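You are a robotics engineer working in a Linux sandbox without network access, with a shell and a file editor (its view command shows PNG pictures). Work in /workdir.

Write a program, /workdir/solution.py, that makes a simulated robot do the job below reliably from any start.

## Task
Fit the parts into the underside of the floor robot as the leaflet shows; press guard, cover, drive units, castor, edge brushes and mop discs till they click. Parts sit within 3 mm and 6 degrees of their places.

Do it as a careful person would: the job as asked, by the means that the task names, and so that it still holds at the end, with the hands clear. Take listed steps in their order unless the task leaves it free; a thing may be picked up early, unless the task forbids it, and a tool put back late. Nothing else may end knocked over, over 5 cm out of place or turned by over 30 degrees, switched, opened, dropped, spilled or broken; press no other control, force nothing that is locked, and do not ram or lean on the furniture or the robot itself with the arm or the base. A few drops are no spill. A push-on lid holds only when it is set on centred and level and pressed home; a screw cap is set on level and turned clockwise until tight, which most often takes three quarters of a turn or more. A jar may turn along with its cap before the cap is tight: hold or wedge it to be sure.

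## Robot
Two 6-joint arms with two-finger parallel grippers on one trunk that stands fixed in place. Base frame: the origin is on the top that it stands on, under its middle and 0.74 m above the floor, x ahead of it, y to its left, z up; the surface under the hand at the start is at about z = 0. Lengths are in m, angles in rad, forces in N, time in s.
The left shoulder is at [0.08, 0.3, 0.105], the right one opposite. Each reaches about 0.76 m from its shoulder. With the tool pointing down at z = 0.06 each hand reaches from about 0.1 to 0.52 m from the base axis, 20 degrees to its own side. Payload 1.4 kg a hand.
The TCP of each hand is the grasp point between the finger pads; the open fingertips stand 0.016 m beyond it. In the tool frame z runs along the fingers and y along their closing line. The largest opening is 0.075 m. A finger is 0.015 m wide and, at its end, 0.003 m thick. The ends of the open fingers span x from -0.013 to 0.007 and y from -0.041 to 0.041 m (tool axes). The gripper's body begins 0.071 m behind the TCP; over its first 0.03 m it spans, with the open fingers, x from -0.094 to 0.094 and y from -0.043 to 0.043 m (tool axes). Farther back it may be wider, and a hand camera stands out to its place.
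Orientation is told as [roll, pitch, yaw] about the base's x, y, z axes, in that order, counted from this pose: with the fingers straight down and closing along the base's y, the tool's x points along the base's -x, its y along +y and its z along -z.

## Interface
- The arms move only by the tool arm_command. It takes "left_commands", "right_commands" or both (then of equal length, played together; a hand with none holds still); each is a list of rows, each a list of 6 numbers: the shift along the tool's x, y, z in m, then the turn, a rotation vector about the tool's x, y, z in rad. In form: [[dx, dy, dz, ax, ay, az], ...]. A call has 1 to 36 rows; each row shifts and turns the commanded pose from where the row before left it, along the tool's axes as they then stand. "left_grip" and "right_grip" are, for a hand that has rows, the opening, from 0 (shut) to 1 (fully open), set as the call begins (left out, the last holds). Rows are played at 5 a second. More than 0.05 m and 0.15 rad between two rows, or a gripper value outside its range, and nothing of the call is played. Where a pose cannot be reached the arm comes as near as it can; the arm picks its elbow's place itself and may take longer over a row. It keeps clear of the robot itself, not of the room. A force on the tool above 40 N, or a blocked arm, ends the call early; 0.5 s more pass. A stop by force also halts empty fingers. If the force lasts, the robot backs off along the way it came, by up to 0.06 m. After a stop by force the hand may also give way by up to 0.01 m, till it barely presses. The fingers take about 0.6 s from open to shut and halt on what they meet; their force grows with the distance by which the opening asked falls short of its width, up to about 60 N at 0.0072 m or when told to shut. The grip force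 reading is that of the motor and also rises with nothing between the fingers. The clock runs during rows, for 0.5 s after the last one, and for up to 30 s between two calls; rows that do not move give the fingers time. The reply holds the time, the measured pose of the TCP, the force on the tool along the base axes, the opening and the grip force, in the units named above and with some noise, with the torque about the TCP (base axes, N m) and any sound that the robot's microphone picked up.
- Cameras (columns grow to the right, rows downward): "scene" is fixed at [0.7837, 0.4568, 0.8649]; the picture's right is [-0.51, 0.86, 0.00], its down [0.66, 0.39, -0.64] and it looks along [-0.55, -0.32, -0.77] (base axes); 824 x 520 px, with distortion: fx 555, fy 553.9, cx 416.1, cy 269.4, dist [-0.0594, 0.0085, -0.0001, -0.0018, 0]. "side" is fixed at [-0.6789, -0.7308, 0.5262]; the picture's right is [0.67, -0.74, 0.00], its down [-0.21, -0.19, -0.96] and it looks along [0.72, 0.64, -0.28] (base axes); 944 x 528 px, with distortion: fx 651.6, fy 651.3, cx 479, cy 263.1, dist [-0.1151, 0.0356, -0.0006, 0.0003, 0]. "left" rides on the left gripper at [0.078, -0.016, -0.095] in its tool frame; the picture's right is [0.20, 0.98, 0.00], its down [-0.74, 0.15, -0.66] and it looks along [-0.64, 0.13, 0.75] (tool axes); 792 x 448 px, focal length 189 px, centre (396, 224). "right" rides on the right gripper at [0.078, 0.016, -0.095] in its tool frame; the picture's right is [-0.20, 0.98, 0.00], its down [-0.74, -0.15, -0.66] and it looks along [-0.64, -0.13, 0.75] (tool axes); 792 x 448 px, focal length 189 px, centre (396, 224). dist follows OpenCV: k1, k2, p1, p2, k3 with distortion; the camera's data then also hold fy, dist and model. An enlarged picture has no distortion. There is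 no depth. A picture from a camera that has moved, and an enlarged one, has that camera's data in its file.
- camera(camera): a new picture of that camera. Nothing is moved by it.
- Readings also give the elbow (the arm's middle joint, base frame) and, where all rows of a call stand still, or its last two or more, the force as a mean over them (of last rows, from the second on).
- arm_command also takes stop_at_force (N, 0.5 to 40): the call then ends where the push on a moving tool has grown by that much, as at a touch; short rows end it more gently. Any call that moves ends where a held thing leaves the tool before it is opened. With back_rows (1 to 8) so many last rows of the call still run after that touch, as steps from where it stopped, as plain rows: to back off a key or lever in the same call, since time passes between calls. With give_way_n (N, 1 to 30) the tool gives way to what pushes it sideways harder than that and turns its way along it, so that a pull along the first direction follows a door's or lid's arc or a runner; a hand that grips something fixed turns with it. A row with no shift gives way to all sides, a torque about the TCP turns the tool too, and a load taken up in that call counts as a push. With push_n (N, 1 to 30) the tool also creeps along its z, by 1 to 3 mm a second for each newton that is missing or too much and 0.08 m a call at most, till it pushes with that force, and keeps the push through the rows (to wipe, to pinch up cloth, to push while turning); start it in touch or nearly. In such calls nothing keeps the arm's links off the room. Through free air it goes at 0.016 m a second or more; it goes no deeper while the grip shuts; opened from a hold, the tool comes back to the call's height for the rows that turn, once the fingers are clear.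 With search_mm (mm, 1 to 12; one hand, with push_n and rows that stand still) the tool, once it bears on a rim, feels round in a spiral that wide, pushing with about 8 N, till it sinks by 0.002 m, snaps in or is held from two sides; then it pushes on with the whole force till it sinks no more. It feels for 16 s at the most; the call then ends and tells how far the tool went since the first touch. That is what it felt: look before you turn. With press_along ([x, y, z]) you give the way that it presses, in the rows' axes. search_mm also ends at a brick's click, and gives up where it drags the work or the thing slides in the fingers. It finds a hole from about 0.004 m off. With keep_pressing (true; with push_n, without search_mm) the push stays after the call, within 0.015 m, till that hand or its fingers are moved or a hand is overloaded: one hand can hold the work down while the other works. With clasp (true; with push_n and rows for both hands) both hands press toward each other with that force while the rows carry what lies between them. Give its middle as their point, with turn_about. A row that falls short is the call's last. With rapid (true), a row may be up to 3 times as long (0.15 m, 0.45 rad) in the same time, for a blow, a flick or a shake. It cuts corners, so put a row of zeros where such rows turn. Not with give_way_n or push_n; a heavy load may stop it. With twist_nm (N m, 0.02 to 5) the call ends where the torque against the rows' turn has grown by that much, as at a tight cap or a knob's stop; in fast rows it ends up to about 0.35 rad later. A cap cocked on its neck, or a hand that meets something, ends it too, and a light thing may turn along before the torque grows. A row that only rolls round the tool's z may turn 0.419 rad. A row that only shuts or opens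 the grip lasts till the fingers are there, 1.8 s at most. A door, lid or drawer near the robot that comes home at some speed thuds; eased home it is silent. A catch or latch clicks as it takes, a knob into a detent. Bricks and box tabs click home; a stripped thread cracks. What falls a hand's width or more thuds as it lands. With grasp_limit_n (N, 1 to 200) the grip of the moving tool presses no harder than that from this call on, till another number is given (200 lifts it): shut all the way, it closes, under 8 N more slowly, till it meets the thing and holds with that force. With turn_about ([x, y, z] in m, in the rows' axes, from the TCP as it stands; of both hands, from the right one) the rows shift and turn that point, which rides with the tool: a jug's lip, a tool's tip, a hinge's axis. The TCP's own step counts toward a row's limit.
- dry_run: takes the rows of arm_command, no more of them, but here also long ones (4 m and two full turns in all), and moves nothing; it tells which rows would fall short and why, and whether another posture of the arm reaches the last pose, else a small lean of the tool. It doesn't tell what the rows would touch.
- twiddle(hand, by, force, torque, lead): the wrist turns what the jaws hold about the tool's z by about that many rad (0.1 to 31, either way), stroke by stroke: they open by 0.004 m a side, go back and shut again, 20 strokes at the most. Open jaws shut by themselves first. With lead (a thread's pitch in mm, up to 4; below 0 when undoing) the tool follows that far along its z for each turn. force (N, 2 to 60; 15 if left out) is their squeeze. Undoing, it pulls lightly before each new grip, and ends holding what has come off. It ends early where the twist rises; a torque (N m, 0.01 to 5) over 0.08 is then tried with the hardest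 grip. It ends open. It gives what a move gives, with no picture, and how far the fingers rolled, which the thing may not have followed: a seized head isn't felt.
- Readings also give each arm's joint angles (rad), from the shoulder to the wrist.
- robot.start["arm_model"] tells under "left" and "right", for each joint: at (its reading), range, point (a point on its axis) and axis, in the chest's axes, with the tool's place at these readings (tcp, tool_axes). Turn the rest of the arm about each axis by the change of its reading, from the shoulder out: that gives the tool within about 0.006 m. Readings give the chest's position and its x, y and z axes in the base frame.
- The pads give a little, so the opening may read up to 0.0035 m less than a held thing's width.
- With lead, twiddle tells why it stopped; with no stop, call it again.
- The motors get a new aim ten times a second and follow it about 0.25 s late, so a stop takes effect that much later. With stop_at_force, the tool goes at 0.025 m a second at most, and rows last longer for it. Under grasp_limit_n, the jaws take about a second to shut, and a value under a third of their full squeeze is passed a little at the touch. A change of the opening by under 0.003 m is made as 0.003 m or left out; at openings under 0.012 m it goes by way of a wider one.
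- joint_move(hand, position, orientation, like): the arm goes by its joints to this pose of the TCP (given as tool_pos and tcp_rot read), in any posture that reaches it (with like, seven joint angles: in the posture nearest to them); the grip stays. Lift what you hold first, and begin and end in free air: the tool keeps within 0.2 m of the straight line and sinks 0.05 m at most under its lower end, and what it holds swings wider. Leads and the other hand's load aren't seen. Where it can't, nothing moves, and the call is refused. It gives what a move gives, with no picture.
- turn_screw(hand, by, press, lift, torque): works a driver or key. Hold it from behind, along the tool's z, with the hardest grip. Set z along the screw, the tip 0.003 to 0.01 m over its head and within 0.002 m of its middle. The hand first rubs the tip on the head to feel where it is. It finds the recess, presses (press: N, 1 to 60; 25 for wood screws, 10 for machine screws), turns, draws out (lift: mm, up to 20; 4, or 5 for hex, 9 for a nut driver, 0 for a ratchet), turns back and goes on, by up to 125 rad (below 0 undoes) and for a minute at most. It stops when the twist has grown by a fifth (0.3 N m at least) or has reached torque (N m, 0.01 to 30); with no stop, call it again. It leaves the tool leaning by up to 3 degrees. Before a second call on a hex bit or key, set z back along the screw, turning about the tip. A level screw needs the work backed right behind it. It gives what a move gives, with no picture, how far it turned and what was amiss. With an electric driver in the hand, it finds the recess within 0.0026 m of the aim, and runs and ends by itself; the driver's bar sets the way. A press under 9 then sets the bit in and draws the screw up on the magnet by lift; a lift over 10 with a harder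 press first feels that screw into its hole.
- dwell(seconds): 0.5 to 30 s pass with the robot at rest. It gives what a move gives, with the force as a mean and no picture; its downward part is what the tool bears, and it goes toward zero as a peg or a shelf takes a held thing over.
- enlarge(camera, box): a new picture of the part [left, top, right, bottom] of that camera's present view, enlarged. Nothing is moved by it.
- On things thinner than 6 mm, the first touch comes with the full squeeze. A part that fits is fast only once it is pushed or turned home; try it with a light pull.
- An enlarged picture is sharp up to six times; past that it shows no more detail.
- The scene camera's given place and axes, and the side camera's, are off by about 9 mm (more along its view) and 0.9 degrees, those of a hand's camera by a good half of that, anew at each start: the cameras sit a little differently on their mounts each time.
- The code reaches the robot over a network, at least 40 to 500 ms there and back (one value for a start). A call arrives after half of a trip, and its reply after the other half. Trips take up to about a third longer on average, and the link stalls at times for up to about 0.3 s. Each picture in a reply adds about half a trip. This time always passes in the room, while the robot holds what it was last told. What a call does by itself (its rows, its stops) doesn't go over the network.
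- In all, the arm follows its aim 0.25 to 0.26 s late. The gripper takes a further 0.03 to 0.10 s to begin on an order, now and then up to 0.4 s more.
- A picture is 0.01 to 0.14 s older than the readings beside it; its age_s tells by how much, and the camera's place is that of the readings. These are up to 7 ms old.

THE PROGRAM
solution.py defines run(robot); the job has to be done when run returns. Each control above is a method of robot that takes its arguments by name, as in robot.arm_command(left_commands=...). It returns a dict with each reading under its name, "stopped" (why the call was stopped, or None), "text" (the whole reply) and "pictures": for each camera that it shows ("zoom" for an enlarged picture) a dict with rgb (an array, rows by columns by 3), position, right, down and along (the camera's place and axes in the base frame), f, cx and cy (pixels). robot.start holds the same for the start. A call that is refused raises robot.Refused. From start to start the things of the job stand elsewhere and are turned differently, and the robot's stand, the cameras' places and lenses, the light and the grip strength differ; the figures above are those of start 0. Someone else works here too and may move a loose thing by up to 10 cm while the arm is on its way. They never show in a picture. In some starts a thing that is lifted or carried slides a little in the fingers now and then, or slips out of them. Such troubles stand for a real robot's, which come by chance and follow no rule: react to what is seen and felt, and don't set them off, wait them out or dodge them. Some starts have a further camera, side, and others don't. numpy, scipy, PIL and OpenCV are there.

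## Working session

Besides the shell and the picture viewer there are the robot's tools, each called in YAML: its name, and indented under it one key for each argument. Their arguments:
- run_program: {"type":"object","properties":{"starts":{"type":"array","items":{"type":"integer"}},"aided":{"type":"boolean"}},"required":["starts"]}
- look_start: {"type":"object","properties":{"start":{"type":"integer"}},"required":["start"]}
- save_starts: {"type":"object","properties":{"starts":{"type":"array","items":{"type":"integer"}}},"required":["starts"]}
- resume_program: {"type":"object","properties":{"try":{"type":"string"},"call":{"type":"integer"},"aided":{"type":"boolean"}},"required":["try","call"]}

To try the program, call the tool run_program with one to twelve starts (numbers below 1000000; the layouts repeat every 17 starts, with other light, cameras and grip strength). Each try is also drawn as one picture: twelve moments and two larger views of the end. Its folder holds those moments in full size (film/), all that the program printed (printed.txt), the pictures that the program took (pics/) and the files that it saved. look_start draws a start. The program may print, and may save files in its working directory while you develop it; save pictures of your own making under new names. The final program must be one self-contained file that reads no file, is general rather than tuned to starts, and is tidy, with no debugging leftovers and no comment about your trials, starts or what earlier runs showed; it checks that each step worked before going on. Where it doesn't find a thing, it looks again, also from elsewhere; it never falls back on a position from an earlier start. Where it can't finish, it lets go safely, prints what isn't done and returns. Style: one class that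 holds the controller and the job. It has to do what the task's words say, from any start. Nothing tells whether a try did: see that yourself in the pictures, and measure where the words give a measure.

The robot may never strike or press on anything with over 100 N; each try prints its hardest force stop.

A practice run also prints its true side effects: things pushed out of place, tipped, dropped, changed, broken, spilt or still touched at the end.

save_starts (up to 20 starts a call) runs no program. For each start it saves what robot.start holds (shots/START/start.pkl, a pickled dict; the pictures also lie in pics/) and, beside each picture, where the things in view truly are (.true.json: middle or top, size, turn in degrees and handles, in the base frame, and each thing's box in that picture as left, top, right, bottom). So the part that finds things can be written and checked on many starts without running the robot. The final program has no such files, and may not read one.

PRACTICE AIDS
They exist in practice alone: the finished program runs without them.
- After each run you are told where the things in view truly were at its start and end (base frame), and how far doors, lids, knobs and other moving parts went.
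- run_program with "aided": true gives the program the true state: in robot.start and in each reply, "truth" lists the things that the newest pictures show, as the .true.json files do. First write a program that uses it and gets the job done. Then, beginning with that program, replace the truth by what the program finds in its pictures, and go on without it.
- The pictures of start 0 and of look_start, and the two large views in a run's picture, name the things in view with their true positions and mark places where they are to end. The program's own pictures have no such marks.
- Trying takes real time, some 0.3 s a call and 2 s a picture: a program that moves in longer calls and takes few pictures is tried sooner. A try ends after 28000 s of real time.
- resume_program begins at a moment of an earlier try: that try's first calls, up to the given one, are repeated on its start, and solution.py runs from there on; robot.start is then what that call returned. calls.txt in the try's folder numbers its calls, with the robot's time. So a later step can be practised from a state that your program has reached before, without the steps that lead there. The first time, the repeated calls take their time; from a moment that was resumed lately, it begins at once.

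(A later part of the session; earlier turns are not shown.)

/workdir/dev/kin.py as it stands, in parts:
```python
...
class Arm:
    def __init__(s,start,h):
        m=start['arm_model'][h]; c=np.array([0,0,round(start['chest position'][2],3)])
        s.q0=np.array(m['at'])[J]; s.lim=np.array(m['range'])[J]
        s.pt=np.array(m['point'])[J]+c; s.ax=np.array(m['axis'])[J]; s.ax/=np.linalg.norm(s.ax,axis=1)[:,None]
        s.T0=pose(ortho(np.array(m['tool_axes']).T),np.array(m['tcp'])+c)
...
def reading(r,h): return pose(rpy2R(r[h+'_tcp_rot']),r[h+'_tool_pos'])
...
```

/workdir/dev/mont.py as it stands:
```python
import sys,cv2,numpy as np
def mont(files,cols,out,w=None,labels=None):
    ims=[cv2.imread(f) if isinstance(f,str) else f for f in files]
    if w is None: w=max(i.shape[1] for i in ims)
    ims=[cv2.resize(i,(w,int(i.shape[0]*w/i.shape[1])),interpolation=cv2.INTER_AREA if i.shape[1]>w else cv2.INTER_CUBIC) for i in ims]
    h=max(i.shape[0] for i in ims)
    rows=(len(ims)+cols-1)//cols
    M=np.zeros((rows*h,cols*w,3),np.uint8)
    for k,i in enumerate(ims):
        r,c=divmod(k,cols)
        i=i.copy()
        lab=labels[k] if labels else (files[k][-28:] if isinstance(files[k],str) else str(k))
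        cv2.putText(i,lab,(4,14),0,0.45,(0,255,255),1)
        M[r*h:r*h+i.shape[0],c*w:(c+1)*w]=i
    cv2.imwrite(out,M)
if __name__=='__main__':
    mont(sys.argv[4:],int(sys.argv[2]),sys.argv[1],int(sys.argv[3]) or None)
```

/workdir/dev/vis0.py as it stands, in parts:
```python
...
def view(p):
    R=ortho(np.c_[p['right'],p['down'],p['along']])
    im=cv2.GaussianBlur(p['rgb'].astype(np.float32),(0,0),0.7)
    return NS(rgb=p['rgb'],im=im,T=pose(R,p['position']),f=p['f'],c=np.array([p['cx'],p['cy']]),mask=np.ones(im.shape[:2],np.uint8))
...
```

```bash
mkdir -p /workdir/dev/src; cd /workdir/dev/src; cat > a_geom.py <<'E'
"""Fits thirteen parts into the underside of a floor robot, in the order of its leaflet.

Everything is located by fitting edge models to enlarged pictures. The hand cameras are
calibrated against the fingers and the floor robot, so that each pick and each insertion
is steered by what one picture shows of both the part and its place.
"""
from itertools import product
from types import SimpleNamespace as Record

import cv2
import numpy as np
from scipy.optimize import least_squares
from scipy.spatial.transform import Rotation

MM = 0.001
X_AXIS, Y_AXIS, Z_AXIS = np.eye(3)
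TOOL_DOWN = np.diag([-1.0, 1.0, -1.0])


# ---------------------------------------------------------------- poses

def norm(v):
    return np.sqrt(np.sum(np.square(v), axis=-1))


def unit(v):
    return v / (norm(v)[..., None] + 1e-12)


def cross(a, b):
    a, b = np.asarray(a), np.asarray(b)
    return a[..., [1, 2, 0]] * b[..., [2, 0, 1]] - a[..., [2, 0, 1]] * b[..., [1, 2, 0]]


def rot(vector):
    """Rotation matrices of one or many rotation vectors."""
    return Rotation.from_rotvec(vector).as_matrix()


def rotvec(matrix):
    return Rotation.from_matrix(matrix).as_rotvec()


def pose(rotation=np.eye(3), position=(0.0, 0.0, 0.0)):
    """One or many 4 x 4 poses."""
    rotation, position = np.asarray(rotation), np.asarray(position)
    out = np.zeros(np.broadcast_shapes(rotation.shape[:-2], position.shape[:-1]) + (4, 4))
    out[..., :3, :3], out[..., :3, 3], out[..., 3, 3] = rotation, position, 1.0
    return out


def shift(x=0.0, y=0.0, z=0.0):
    return pose(position=(x, y, z))


def spin(angle, axis=Z_AXIS):
    return pose(rot(np.multiply.outer(angle, axis)))


def inverse(poses):
    back = np.swapaxes(poses[..., :3, :3], -1, -2)
    return pose(back, -(back @ poses[..., :3, 3:])[..., 0])


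def carry(poses, points):
    """Points (n x 3, or one) moved by one or many poses."""
    points = np.asarray(points, float)
    if points.ndim == 1:
        return poses[..., :3, :3] @ points + poses[..., :3, 3]
    return points @ np.swapaxes(poses[..., :3, :3], -1, -2) + poses[..., None, :3, 3]


def nudge(poses, step, pivot=np.zeros(3)):
    """Poses shifted by step[:3] and turned by step[3:], along outer axes, about an own point."""
    step = np.asarray(step, float)
    turned = rot(step[..., 3:]) @ poses[..., :3, :3]
    return pose(turned, carry(poses, pivot) + step[..., :3] - turned @ pivot)


def gap(start, end, pivot=np.zeros(3)):
    """The step that nudges start into end."""
    turn = rotvec(end[..., :3, :3] @ np.swapaxes(start[..., :3, :3], -1, -2))
    return np.concatenate([carry(end, pivot) - carry(start, pivot), turn], axis=-1)


def between(start, end, count):
    """So many evenly spaced poses after start, the last being end."""
    return nudge(start, np.outer(np.arange(1, count + 1) / count, gap(start, end)))


def swing(source, target):
    """The rotation vector of the shortest turn from one direction to another."""
    axis = cross(source, target)
    return unit(axis) * np.arctan2(norm(axis), np.sum(source * target, axis=-1))[..., None]


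def framed(rotation, sigmas):
    """Information matrix of six standard deviations that are given along other axes."""
    axes = np.kron(np.eye(2), rotation)
    return axes @ np.diag(np.asarray(sigmas, float) ** -2) @ axes.T
E
cat > b_shapes.py <<'E'


# ---------------------------------------------------------------- shapes (built in mm, kept in m)

NONE, ORANGE, NAVY, SKY, GREY, SLATE, BLACK, WHITE, GREEN, BEIGE, CLEAR = range(11)


def spread(starts, ends, spacing):
    """Evenly spaced points on segments, and the segment of each."""
    counts = np.maximum(1, np.round(norm(ends - starts) / spacing)).astype(int)
    which = np.repeat(np.arange(len(counts)), counts)
    share = np.concatenate([(np.arange(n) + 0.7) / (n + 0.4) for n in counts])
    return starts[which] + share[:, None] * (ends - starts)[which], which


def wire(corners, facing=Z_AXIS, step=0, closed=True, spacing=3.0):
    """Edges drawn on a surface. step: 1 if the inside is darker, -1 if it is lighter."""
    corners = np.asarray(corners, float)
    starts, ends = (corners, np.roll(corners, -1, 0)) if closed else (corners[:-1], corners[1:])
    points, which = spread(starts, ends, spacing)
    count = len(points)
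    return dict(points=points * MM, tangents=unit(ends - starts)[which],
                normals=np.tile(facing, (count, 2, 1)), paints=np.full((count, 2), NONE),
                crease=np.ones(count, bool), bevel=np.zeros(count), step=np.full(count, step))


def patch(points, paint, facing=Z_AXIS):
    """Surface points of a known colour."""
    points = np.asarray(points, float).reshape(-1, 3)
    return dict(skin=points * MM, skin_normals=np.broadcast_to(facing, points.shape),
                skin_paints=np.full(len(points), paint))


def solid(rings, paints, bevel=0.0, spacing=3.0, edges=True):
    """A convex body over rings of corners. paints: of its bottom, each band and its top."""
    rings = np.asarray(rings, float)
    levels, sides = rings.shape[:2]
    paints = np.broadcast_to(paints, levels + 1)
    ahead = np.roll(rings, -1, 1)
    bands = unit(cross(ahead[1:] - rings[:-1], rings[1:] - ahead[:-1]))
    up = unit(cross(rings[0], ahead[0]).sum(0))
    faces = np.concatenate([np.tile(-up, (1, sides, 1)), bands, np.tile(up, (1, sides, 1))])
    colours = np.repeat(paints[:, None], sides, 1)
    starts = np.concatenate([rings, rings[:-1]]).reshape(-1, 3)
    ends = np.concatenate([ahead, rings[1:]]).reshape(-1, 3)
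    normals = np.stack([np.concatenate([faces[1:], np.roll(bands, 1, 1)]),
                        np.concatenate([faces[:-1], bands])], 2).reshape(-1, 2, 3)
    pairs = np.stack([np.concatenate([colours[1:], colours[1:-1]]),
                      np.concatenate([colours[:-1], colours[1:-1]])], 2).reshape(-1, 2)
    crease = (np.sum(normals[:, 0] * normals[:, 1], 1) < 0.85) | (pairs[:, 0] != pairs[:, 1])
    points, which = spread(starts, ends, spacing)
    planes = np.concatenate([[-up], bands.reshape(-1, 3), [up]])
    through = np.concatenate([rings[:1, 0], rings[:-1].reshape(-1, 3), rings[-1:, 0]])
    piece = dict(corners=rings.reshape(-1, 3) * MM,
                 hulls=[(planes, np.sum(planes * through, 1) * MM, rings.reshape(-1, 3) * MM)])
    if edges:
        piece.update(points=(points - bevel * normals[which].sum(1)) * MM,
                     tangents=unit(ends - starts)[which], normals=normals[which],
                     paints=pairs[which], crease=crease[which],
                     bevel=np.full(len(which), bevel * MM), step=np.zeros(len(which), int))
    hubs = np.repeat(rings.mean(1)[:, None], sides, 1)
    lower, upper = np.concatenate([hubs[:1], rings]), np.concatenate([rings, hubs[-1:]])
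    shares = (0.15, 0.38, 0.62, 0.85) if sides == 4 else (0.3, 0.7)
    skin = np.stack([(1 - a) * strip + a * np.roll(strip, -1, 1)
                     for b in shares for strip in [(1 - b) * lower + b * upper]
                     for a in (shares if sides == 4 else (0.5,))])
    wide = (norm(upper - lower) > 3.0) & (colours != NONE)
    wide &= (np.arange(sides) % max(1, sides // 16) == 0)
    piece.update(skin=skin[:, wide].reshape(-1, 3) * MM,
                 skin_normals=np.tile(faces[wide], (len(skin), 1)),
                 skin_paints=np.tile(colours[wide], len(skin)))
    return piece


def oblong(length, width, z=0.0, x=0.0, y=0.0):
    return np.array([(1, 1, 0), (-1, 1, 0), (-1, -1, 0), (1, -1, 0)]) * [length / 2, width / 2, 0] + [x, y, z]


def circle(radius, z=0.0, x=0.0, y=0.0, sides=36):
    angles = np.arange(sides) * 2 * np.pi / sides
    return np.stack([x + radius * np.cos(angles), y + radius * np.sin(angles), np.full(sides, z)], 1)


def block(length, width, low, high, paints, x=0.0, y=0.0, **options):
    return solid([oblong(length, width, z, x, y) for z in (low, high)], paints, **options)


def lathe(profile, paints, x=0.0, y=0.0, sides=36, place=np.eye(4), **options):
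    """A turned body from (radius, height) pairs; place (in mm) sets its axis."""
    return solid([carry(place, circle(r, z, x, y, sides)) for r, z in profile], paints, **options)


def shape(*pieces):
    """One model out of solids, wires and patches."""
    empty = {**wire(oblong(1, 1)), **patch(np.zeros(3), NONE), "corners": np.zeros((0, 3))}
    model = Record(**{key: np.concatenate([value[:0]] + [p[key] for p in pieces if key in p])
                      for key, value in empty.items()})
    model.hulls = [hull for p in pieces for hull in p.get("hulls", [])]
    cloud = np.concatenate([model.corners, model.points])
    model.low, model.high = cloud.min(0), cloud.max(0)
    model.centre = (model.low + model.high) / 2
    model.radius = norm(cloud - model.centre).max()
    return model


def hidden(points, eye, hulls, place=np.eye(4)):
    """Which points a viewer at eye cannot see because of convex bodies that stand at place."""
    back = inverse(place)
    points, eye = carry(back, points), carry(back, eye)
    out = np.zeros(len(points), bool)
    sight = unit(eye - points)
    for planes, offsets, corners in hulls:
        middle = corners.mean(0)
        near = np.flatnonzero(norm(cross(middle - points, sight)) < norm(corners - middle).max())
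        if len(near):
            room = offsets - 0.25 * MM - points[near] @ planes.T
            rate = sight[near] @ planes.T
            reach = room / np.where(np.abs(rate) < 1e-9, 1e-9, rate)
            enter = np.where(rate <= -1e-9, reach, 0.0).max(1)
            leave = np.where(rate > -1e-9, reach, 1.0).min(1)
            out[near] |= enter < np.minimum(leave, norm(eye - points[near]))
    return out


def outline(model, eye, occlude=True):
    """The model's edge points that show from eye, with the colour on either side."""
    sight = eye - model.points
    front = np.einsum("nkj,nj->nk", model.normals, sight) > 0
    rim = front[:, 0] ^ front[:, 1]
    index = np.flatnonzero(rim | (model.crease & front[:, 0]))
    rim, bisector = rim[index], unit(model.normals[index].sum(1))
    outward = unit(cross(model.tangents[index], sight[index]))
    outward *= np.sign(np.sum(outward * bisector, 1))[:, None]
    points = model.points[index] + model.bevel[index, None] * np.where(rim[:, None], outward, bisector)
    paints = np.where(front[index], model.paints[index], NONE)
    weight = np.where(~rim & (model.bevel[index] > 0), 0.3, 1.0)
    keep = np.ones(len(index), bool)
    if occlude and len(model.hulls) > 1:
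        keep = ~hidden(points, eye, model.hulls)
    return Record(points=points[keep], tangents=model.tangents[index][keep], paints=paints[keep],
                  weight=weight[keep], step=model.step[index][keep], rim=rim[keep],
                  outward=outward[keep], index=index[keep])
E
cat > d_vision.py <<'E'


# ---------------------------------------------------------------- pictures

def camera_pose(picture):
    axes = np.stack([picture["right"], picture["down"], picture["along"]], 1)
    return pose(Rotation.from_matrix(axes).as_matrix(), picture["position"])


def make_view(picture, place, blockers=()):
    """A picture taken from place. blockers: (hulls, pose) pairs that stand in front of things."""
    return Record(image=cv2.GaussianBlur(picture["rgb"], (0, 0), 0.7), pose=place, f=picture["f"],
                  middle=np.array([picture["cx"], picture["cy"]]) - 0.5, blockers=list(blockers),
                  balance=None, maps={})


def pixels(view, local):
    """Pixels of points in the camera's axes, and which of them lie in the picture."""
    spots = local[..., :2] / np.maximum(local[..., 2:], 0.01) * view.f + view.middle
    height, width = view.image.shape[:2]
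    inside = (spots > 3).all(-1) & (spots[..., 0] < width - 4) & (spots[..., 1] < height - 4)
    return spots, inside & (local[..., 2] > 0.02)


def blocked(view, points):
    out = np.zeros(len(points), bool)
    for hulls, place in view.blockers:
        out |= hidden(points, view.pose[:3, 3], hulls, place)
    return out


def visible_edges(model, place, view, most=400):
    edges = outline(model, carry(inverse(place), view.pose[:3, 3]))
    world = carry(place, edges.points)
    keep = np.flatnonzero(pixels(view, carry(inverse(view.pose), world))[1])
    keep = keep[~blocked(view, world[keep])]
    keep = keep[np.linspace(0, len(keep) - 1, min(most, len(keep))).astype(int)]
    return Record(**{key: value[keep] for key, value in vars(edges).items()})


def edge_lines(view, relative, edges):
    """Edge points in the camera's axes, their pixels and their normals in the picture."""
    local = carry(relative, edges.points)
    way = edges.tangents @ np.swapaxes(relative[..., :3, :3], -1, -2)
    way = unit(way[..., :2] * local[..., 2:] - local[..., :2] * way[..., 2:])
    return local, pixels(view, local)[0], way[..., ::-1] * [-1, 1]


def edge_candidates(view, spots, normals, edges, reach):
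    """Offsets and strengths of the brightness steps along each edge point's normal."""
    steps = np.arange(-reach - 3, reach + 4)
    line = spots[:, None] + steps[:, None] * normals[:, None]
    aside = (normals[:, ::-1] * [1.5, -1.5])[:, None]
    profile = sum(cv2.remap(view.image, (line + k * aside).astype(np.float32), None, cv2.INTER_LINEAR,
                            borderMode=cv2.BORDER_REPLICATE).astype(np.float32) for k in (-1, 0, 1)) / 3
    change = profile[:, 3:-1] - profile[:, 1:-3]
    size = norm(change)
    before, here, after = size[:, :-2], size[:, 1:-1], size[:, 2:]
    strength = here / (norm(profile[:, 3:-3]) + 25)
    peak = (here >= before) & (here > after) & (strength > 0.04)
    peak &= change[:, 1:-1].sum(2) * edges.step[:, None] >= 0
    offsets = steps[3:-3] + 0.5 * (before - after) / np.minimum(before - 2 * here + after, -1e-6)
    strength = np.where(peak, np.minimum(strength / 0.2, 1.0), 0.0)
    if view.balance is not None:
        for side, colours in enumerate((profile[:, :-6], profile[:, 6:])):
            strength *= 0.2 + 0.8 * likeness(tint(view, colours), edges.paints[:, side, None])
    return np.where(peak, offsets, 0.0), strength


def match_edges(view, place, edges, blur, pivot):
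    """For each edge point: how far its edge is off (pixels), how sure, and the Jacobian."""
    relative = inverse(view.pose) @ place
    local, spots, normals = edge_lines(view, relative, edges)
    offsets, strength = edge_candidates(view, spots, normals, edges, int(2.5 * blur + 2))
    chance = strength * np.exp(-0.5 * (offsets / blur) ** 2)
    rows, best = np.arange(len(spots)), chance.argmax(1)
    slope = np.c_[normals, -np.sum(normals * local[:, :2], 1) / local[:, 2]] * view.f / local[:, 2:]
    slope = slope @ view.pose[:3, :3].T
    lever = (edges.points - pivot) @ place[:3, :3].T
    return offsets[rows, best], chance[rows, best] / (chance.sum(1) + 0.1), np.c_[slope, cross(lever, slope)]


def refine(model, place, views, prior, blurs=(4, 3, 2, 1.5, 1, 1), anchor=None):
    """Fits the model's edges to the views. prior: information about the step from anchor."""
    anchor = place if anchor is None else anchor
    found = Record(pose=place, support=0.0, count=0, information=prior)
    for stage, blur in enumerate(blurs):
        if stage % 3 == 0:
            seen = [(view, edges) for view in views
                    for edges in [visible_edges(model, found.pose, view)] if len(edges.points) > 5]
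        if not seen:
            break
        weights = np.concatenate([edges.weight for _, edges in seen])
        for _ in range(2):
            offset, sure, jacobian = map(np.concatenate, zip(*(
                match_edges(view, found.pose, edges, blur, model.centre) for view, edges in seen)))
            scaled = jacobian.T * (sure * weights / (2.0 * blur ** 2))
            information = scaled @ jacobian + prior
            step = np.linalg.solve(information, scaled @ offset + prior @ gap(found.pose, anchor, model.centre))
            found = Record(pose=nudge(found.pose, step, model.centre), count=len(sure),
                           support=np.average(sure, weights=weights), information=information)
    return found
E
cd ..; cat > lib.py <<'E'
import glob,os
_d=os.path.dirname(os.path.abspath(__file__))
for _f in sorted(glob.glob(_d+'/src/*.py')): exec(compile(open(_f).read(),_f,'exec'))
import json,pickle,time
from mont import mont
np.set_printoptions(precision=2,suppress=True,linewidth=200)
def loadpic(f):
    p=json.load(open(f[:-3]+'json')); p['rgb']=np.ascontiguousarray(cv2.imread(f)[:,:,::-1]); return p
def canvas(v,S=1): return cv2.resize(np.clip((v.image[:,:,::-1]/255.)**0.75*330,0,255).astype(np.uint8),None,fx=S,fy=S,interpolation=cv2.INTER_CUBIC)
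def draw(v,model,T,im=None,S=1,col=None):
    if im is None: im=canvas(v,S)
    e=visible_edges(model,T,v)
    if len(e.points)<2: return im
    off,w,_=match_edges(v,T,e,1.2,model.centre); u=edge_lines(v,inverse(v.pose)@T,e)[1]
    for a,b in zip(u,w): cv2.circle(im,tuple(np.round(((a+0.5)*S-0.5)*8).astype(int)),7,col or ((0,255,0) if b>0.3 else (0,0,255)),-1,cv2.LINE_AA,3)
    return im
def bundle(build,par,free,obs,blurs=(4,3,2,2,1.5,1.5,1,1,1),prior=None,reg=1.0):
    """obs: records with view, T (pose), optional key; refines shared shape params and each pose"""
    par=dict(par)
    for blur in blurs:
        cache={}
        H=np.eye(len(free))*reg; g=np.zeros(len(free))
        for o in obs:
            key=getattr(o,'key',None)
            if key not in cache:
                mk=(lambda p:build(Record(**p))) if key is None else (lambda p:build(Record(**p),key))
                cache[key]=mk(par),[mk({**par,k:par[k]+1e-4}) for k in free]
            m,ms=cache[key]
            P=prior if prior is not None else framed(np.eye(3),[.01]*3+[.1]*3)
            f=refine(m,o.T,[o.view],P,(blur,)); o.T=f.pose; o.q=f.support
            e=visible_edges(m,o.T,o.view,2000)
            if len(e.points)<10: continue
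            r,w,Jm=match_edges(o.view,o.T,e,blur,m.centre); w=w*e.weight; o.rms=np.sqrt((w*r*r).sum()/w.sum())
            K=np.stack([((((x.points-m.points)[e.index]+(x.bevel-m.bevel)[e.index,None]*e.outward*e.rim[:,None])/1e-4@o.T[:3,:3].T)*Jm[:,:3]).sum(1) if len(x.points)==len(m.points) else 0*r for x in ms],1)
            A=Jm.T@(w[:,None]*Jm)+P; B=Jm.T@(w[:,None]*K); S=np.linalg.solve(A,B)
            H+=K.T@(w[:,None]*K)-B.T@S; g+=K.T@(w*r)-S.T@(Jm.T@(w*r))
        for k,x in zip(free,np.linalg.solve(H,g)): par[k]+=x
    print({k:round(float(par[k]),2) for k in free},'q',np.array([o.q for o in obs]),'rms',round(np.mean([getattr(o,'rms',0) for o in obs]),2))
    return par
E
cat > ba_finger.py <<'E'
from lib import *
import kin
st=pickle.load(open('../shots/0/start.pkl','rb'))
TC={h:inverse(kin.reading(st,h))@camera_pose(st['pictures'][h]) for h in ('left','right')}
par=dict(t0=1.8,t1=7.3,zk=-11.01,t2=25,bx0=-5,bz0=14,bx1=-18,bx2=-39,tx=4,x1=5,y0=0,y1=0,y2=0)
def build(p,o):
    L=[]
    for s in (1,-1):
        F=lambda pts:np.array([(x,s*(y+o/2),z) for x,y,z in pts])
        eye=np.array([0.8,0,-1.])
        L.append(wire(F([(5,p.t0,15),(p.x1,p.t1,p.zk),(5,p.t2,-50)]),eye,closed=False,step=s,spacing=1.5))
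        L.append(wire(F([(p.tx,0.5,16),(p.bx0,p.y0,p.bz0),(p.bx1,p.y1,-10),(p.bx2,p.y2,-38)]),eye,closed=False,step=-s,spacing=1.5))
    return shape(*L)
for sgn in (1,):
  obs=[]
  for s in (0,17,34,51):
    F=sorted(glob.glob(f'../runs/007_start{s}/pics/*zoom.png'))
    for h,b in (('left',0),('right',8)):
        for i,o in ((0,75),(2,45),(4,23)):
            v=make_view(loadpic(F[b+i]),TC[h]); m=build(Record(**par),o); m.step*=0
            best=max((refine(m,shift(0,y*MM,z*MM),[v],framed(np.eye(3),[.006]*3+[.01]*3),(12,8,6,4,3,2,2)) for y in (-4,0,4) for z in (-5,0,5)),key=lambda f:f.support)
            obs.append(Record(view=v,T=best.pose,key=o))
  b2=lambda p,o:(lambda m:(setattr(m,'step',m.step*0),m)[1])(build(p,o))
  par=bundle(b2,par,list(par),obs,prior=framed(np.eye(3),[.01]*3+[.02]*3))
  for o in obs[:12]: print(gap(np.eye(4),o.T)*1e3)
  mont([draw(o.view,b2(Record(**par),o.key),o.T) for o in (obs[0],obs[5])],2,'../tmp/m1.png')
E
python3 ba_finger.py
```

```text
{'t0': 2.47, 't1': 8.02, 'zk': -11.86, 't2': 25.59, 'bx0': -5.72, 'bz0': 12.06, 'bx1': -25.12, 'bx2': -49.16, 'tx': 14.11, 'x1': 5.12, 'y0': -0.48, 'y1': 0.32, 'y2': 2.2} q [0.86 0.86 0.82 0.85 0.86 0.86 0.85 0.86 0.85 0.82 0.85 0.86 0.86 0.86 0.79 0.85 0.86 0.86 0.86 0.86 0.84 0.85 0.86 0.86] rms 0.32
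[-4.23  3.92  3.67 16.97 40.87 18.03]
[-3.97  3.62  2.8  16.09 49.03 15.2 ]
[ -6.85   4.38   8.32   7.36  77.73 -16.7 ]
[  5.06   0.84  -8.33 -14.36  32.63  -5.09]
[  5.3    1.04  -9.04 -13.49  43.03  -3.55]
[  5.76   1.2  -10.02 -13.01  51.5   -2.09]
[-0.14  1.77  1.38 12.43 46.24 16.41]
[ 0.07  1.49  0.55 11.4  54.38 13.89]
[-0.18  1.57  1.03  8.01 66.49  7.16]
[  7.32   2.54  -9.01 -16.69  25.44 -16.74]
[  7.55   2.82  -9.79 -14.31  35.02 -13.  ]
[  8.11   3.01 -11.03 -13.16  42.94 -11.18]
```

View /workdir/tmp/m1.png

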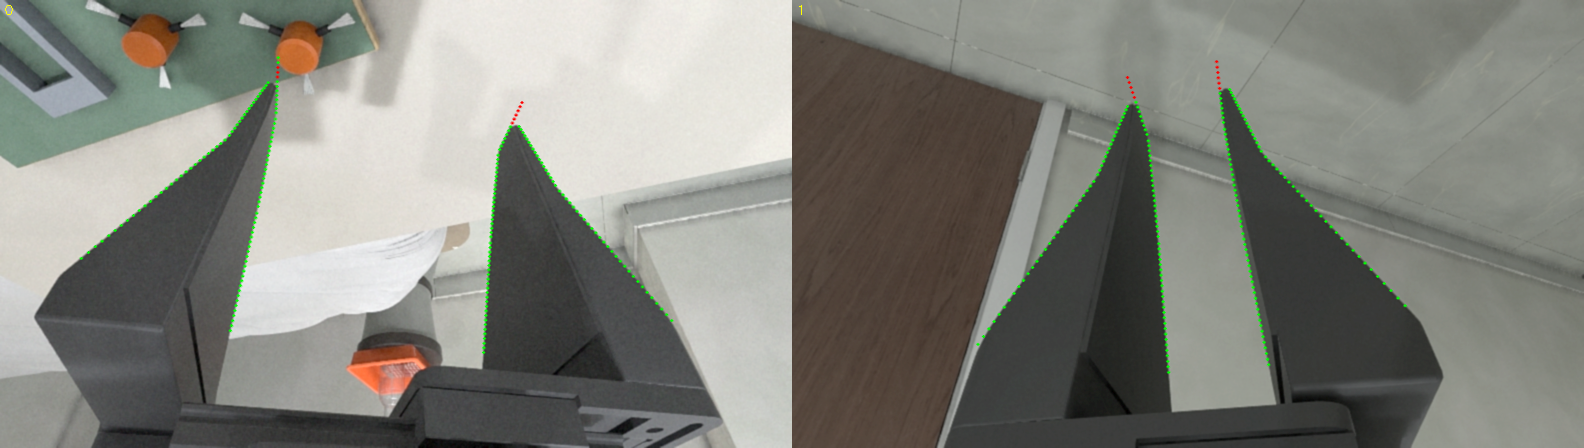

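```bash
cd /workdir; wc -l dev/*.py dev/src/*; cat dev/src/a_geom.py dev/src/b_shapes.py
```

```text
   26 dev/ba_finger.py
   49 dev/ba_robot.py
   51 dev/kin.py
   33 dev/kinerr.py
   39 dev/lib.py
   17 dev/mont.py
   14 dev/truth.py
   58 dev/vis0.py
  100 dev/src/a_geom.py
  142 dev/src/b_shapes.py
  102 dev/src/d_vision.py
  631 total
"""Fits thirteen parts into the underside of a floor robot, in the order of its leaflet.

Everything is located by fitting edge models to enlarged pictures. The hand cameras are
calibrated against the fingers and the floor robot, so that each pick and each insertion
is steered by what one picture shows of both the part and its place.
"""
from itertools import product
from types import SimpleNamespace as Record

import cv2
import numpy as np
from scipy.optimize import least_squares
from scipy.spatial.transform import Rotation

MM = 0.001
X_AXIS, Y_AXIS, Z_AXIS = np.eye(3)
TOOL_DOWN = np.diag([-1.0, 1.0, -1.0])


# ---------------------------------------------------------------- poses

def norm(v):
    return np.sqrt(np.sum(np.square(v), axis=-1))


def unit(v):
    return v / (norm(v)[..., None] + 1e-12)


def cross(a, b):
    a, b = np.asarray(a), np.asarray(b)
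    return a[..., [1, 2, 0]] * b[..., [2, 0, 1]] - a[..., [2, 0, 1]] * b[..., [1, 2, 0]]


def rot(vector):
    """Rotation matrices of one or many rotation vectors."""
    return Rotation.from_rotvec(vector).as_matrix()


def rotvec(matrix):
    return Rotation.from_matrix(matrix).as_rotvec()


def pose(rotation=np.eye(3), position=(0.0, 0.0, 0.0)):
    """One or many 4 x 4 poses."""
    rotation, position = np.asarray(rotation), np.asarray(position)
    out = np.zeros(np.broadcast_shapes(rotation.shape[:-2], position.shape[:-1]) + (4, 4))
    out[..., :3, :3], out[..., :3, 3], out[..., 3, 3] = rotation, position, 1.0
    return out


def shift(x=0.0, y=0.0, z=0.0):
    return pose(position=(x, y, z))


def spin(angle, axis=Z_AXIS):
    return pose(rot(np.multiply.outer(angle, axis)))


def inverse(poses):
    back = np.swapaxes(poses[..., :3, :3], -1, -2)
    return pose(back, -(back @ poses[..., :3, 3:])[..., 0])


def carry(poses, points):
    """Points (n x 3, or one) moved by one or many poses."""
    points = np.asarray(points, float)
    if points.ndim == 1:
        return poses[..., :3, :3] @ points + poses[..., :3, 3]
    return points @ np.swapaxes(poses[..., :3, :3], -1, -2) + poses[..., None, :3, 3]


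def nudge(poses, step, pivot=np.zeros(3)):
    """Poses shifted by step[:3] and turned by step[3:], along outer axes, about an own point."""
    step = np.asarray(step, float)
    turned = rot(step[..., 3:]) @ poses[..., :3, :3]
    return pose(turned, carry(poses, pivot) + step[..., :3] - turned @ pivot)


def gap(start, end, pivot=np.zeros(3)):
    """The step that nudges start into end."""
    turn = rotvec(end[..., :3, :3] @ np.swapaxes(start[..., :3, :3], -1, -2))
    return np.concatenate([carry(end, pivot) - carry(start, pivot), turn], axis=-1)


def between(start, end, count):
    """So many evenly spaced poses after start, the last being end."""
    return nudge(start, np.outer(np.arange(1, count + 1) / count, gap(start, end)))


def swing(source, target):
    """The rotation vector of the shortest turn from one direction to another."""
    axis = cross(source, target)
    return unit(axis) * np.arctan2(norm(axis), np.sum(source * target, axis=-1))[..., None]


def framed(rotation, sigmas):
    """Information matrix of six standard deviations that are given along other axes."""
    axes = np.kron(np.eye(2), rotation)
    return axes @ np.diag(np.asarray(sigmas, float) ** -2) @ axes.T


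# ---------------------------------------------------------------- shapes (built in mm, kept in m)

NONE, ORANGE, NAVY, SKY, GREY, SLATE, BLACK, WHITE, GREEN, BEIGE, CLEAR = range(11)


def spread(starts, ends, spacing):
    """Evenly spaced points on segments, and the segment of each."""
    counts = np.maximum(1, np.round(norm(ends - starts) / spacing)).astype(int)
    which = np.repeat(np.arange(len(counts)), counts)
    share = np.concatenate([(np.arange(n) + 0.7) / (n + 0.4) for n in counts])
    return starts[which] + share[:, None] * (ends - starts)[which], which


def wire(corners, facing=Z_AXIS, step=0, closed=True, spacing=3.0):
    """Edges drawn on a surface. step: 1 if the inside is darker, -1 if it is lighter."""
    corners = np.asarray(corners, float)
    starts, ends = (corners, np.roll(corners, -1, 0)) if closed else (corners[:-1], corners[1:])
    points, which = spread(starts, ends, spacing)
    count = len(points)
    return dict(points=points * MM, tangents=unit(ends - starts)[which],
                normals=np.tile(facing, (count, 2, 1)), paints=np.full((count, 2), NONE),
                crease=np.ones(count, bool), bevel=np.zeros(count), step=np.full(count, step))


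def patch(points, paint, facing=Z_AXIS):
    """Surface points of a known colour."""
    points = np.asarray(points, float).reshape(-1, 3)
    return dict(skin=points * MM, skin_normals=np.broadcast_to(facing, points.shape),
                skin_paints=np.full(len(points), paint))


def solid(rings, paints, bevel=0.0, spacing=3.0, edges=True):
    """A convex body over rings of corners. paints: of its bottom, each band and its top."""
    rings = np.asarray(rings, float)
    levels, sides = rings.shape[:2]
    paints = np.broadcast_to(paints, levels + 1)
    ahead = np.roll(rings, -1, 1)
    bands = unit(cross(ahead[1:] - rings[:-1], rings[1:] - ahead[:-1]))
    up = unit(cross(rings[0], ahead[0]).sum(0))
    faces = np.concatenate([np.tile(-up, (1, sides, 1)), bands, np.tile(up, (1, sides, 1))])
    colours = np.repeat(paints[:, None], sides, 1)
    starts = np.concatenate([rings, rings[:-1]]).reshape(-1, 3)
    ends = np.concatenate([ahead, rings[1:]]).reshape(-1, 3)
    normals = np.stack([np.concatenate([faces[1:], np.roll(bands, 1, 1)]),
                        np.concatenate([faces[:-1], bands])], 2).reshape(-1, 2, 3)
    pairs = np.stack([np.concatenate([colours[1:], colours[1:-1]]),
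                      np.concatenate([colours[:-1], colours[1:-1]])], 2).reshape(-1, 2)
    crease = (np.sum(normals[:, 0] * normals[:, 1], 1) < 0.85) | (pairs[:, 0] != pairs[:, 1])
    points, which = spread(starts, ends, spacing)
    planes = np.concatenate([[-up], bands.reshape(-1, 3), [up]])
    through = np.concatenate([rings[:1, 0], rings[:-1].reshape(-1, 3), rings[-1:, 0]])
    piece = dict(corners=rings.reshape(-1, 3) * MM,
                 hulls=[(planes, np.sum(planes * through, 1) * MM, rings.reshape(-1, 3) * MM)])
    if edges:
        piece.update(points=(points - bevel * normals[which].sum(1)) * MM,
                     tangents=unit(ends - starts)[which], normals=normals[which],
                     paints=pairs[which], crease=crease[which],
                     bevel=np.full(len(which), bevel * MM), step=np.zeros(len(which), int))
    hubs = np.repeat(rings.mean(1)[:, None], sides, 1)
    lower, upper = np.concatenate([hubs[:1], rings]), np.concatenate([rings, hubs[-1:]])
    shares = (0.15, 0.38, 0.62, 0.85) if sides == 4 else (0.3, 0.7)
    skin = np.stack([(1 - a) * strip + a * np.roll(strip, -1, 1)
                     for b in shares for strip in [(1 - b) * lower + b * upper]
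                     for a in (shares if sides == 4 else (0.5,))])
    wide = (norm(upper - lower) > 3.0) & (colours != NONE)
    wide &= (np.arange(sides) % max(1, sides // 16) == 0)
    piece.update(skin=skin[:, wide].reshape(-1, 3) * MM,
                 skin_normals=np.tile(faces[wide], (len(skin), 1)),
                 skin_paints=np.tile(colours[wide], len(skin)))
    return piece


def oblong(length, width, z=0.0, x=0.0, y=0.0):
    return np.array([(1, 1, 0), (-1, 1, 0), (-1, -1, 0), (1, -1, 0)]) * [length / 2, width / 2, 0] + [x, y, z]


def circle(radius, z=0.0, x=0.0, y=0.0, sides=36):
    angles = np.arange(sides) * 2 * np.pi / sides
    return np.stack([x + radius * np.cos(angles), y + radius * np.sin(angles), np.full(sides, z)], 1)


def block(length, width, low, high, paints, x=0.0, y=0.0, **options):
    return solid([oblong(length, width, z, x, y) for z in (low, high)], paints, **options)


def lathe(profile, paints, x=0.0, y=0.0, sides=36, place=np.eye(4), **options):
    """A turned body from (radius, height) pairs; place (in mm) sets its axis."""
    return solid([carry(place, circle(r, z, x, y, sides)) for r, z in profile], paints, **options)


def shape(*pieces):
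    """One model out of solids, wires and patches."""
    empty = {**wire(oblong(1, 1)), **patch(np.zeros(3), NONE), "corners": np.zeros((0, 3))}
    model = Record(**{key: np.concatenate([value[:0]] + [p[key] for p in pieces if key in p])
                      for key, value in empty.items()})
    model.hulls = [hull for p in pieces for hull in p.get("hulls", [])]
    cloud = np.concatenate([model.corners, model.points])
    model.low, model.high = cloud.min(0), cloud.max(0)
    model.centre = (model.low + model.high) / 2
    model.radius = norm(cloud - model.centre).max()
    return model


def hidden(points, eye, hulls, place=np.eye(4)):
    """Which points a viewer at eye cannot see because of convex bodies that stand at place."""
    back = inverse(place)
    points, eye = carry(back, points), carry(back, eye)
    out = np.zeros(len(points), bool)
    sight = unit(eye - points)
    for planes, offsets, corners in hulls:
        middle = corners.mean(0)
        near = np.flatnonzero(norm(cross(middle - points, sight)) < norm(corners - middle).max())
        if len(near):
            room = offsets - 0.25 * MM - points[near] @ planes.T
            rate = sight[near] @ planes.T
            reach = room / np.where(np.abs(rate) < 1e-9, 1e-9, rate)
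            enter = np.where(rate <= -1e-9, reach, 0.0).max(1)
            leave = np.where(rate > -1e-9, reach, 1.0).min(1)
            out[near] |= enter < np.minimum(leave, norm(eye - points[near]))
    return out


def outline(model, eye, occlude=True):
    """The model's edge points that show from eye, with the colour on either side."""
    sight = eye - model.points
    front = np.einsum("nkj,nj->nk", model.normals, sight) > 0
    rim = front[:, 0] ^ front[:, 1]
    index = np.flatnonzero(rim | (model.crease & front[:, 0]))
    rim, bisector = rim[index], unit(model.normals[index].sum(1))
    outward = unit(cross(model.tangents[index], sight[index]))
    outward *= np.sign(np.sum(outward * bisector, 1))[:, None]
    points = model.points[index] + model.bevel[index, None] * np.where(rim[:, None], outward, bisector)
    paints = np.where(front[index], model.paints[index], NONE)
    weight = np.where(~rim & (model.bevel[index] > 0), 0.3, 1.0)
    keep = np.ones(len(index), bool)
    if occlude and len(model.hulls) > 1:
        keep = ~hidden(points, eye, model.hulls)
    return Record(points=points[keep], tangents=model.tangents[index][keep], paints=paints[keep],
                  weight=weight[keep], step=model.step[index][keep], rim=rim[keep],
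                  outward=outward[keep], index=index[keep])
```

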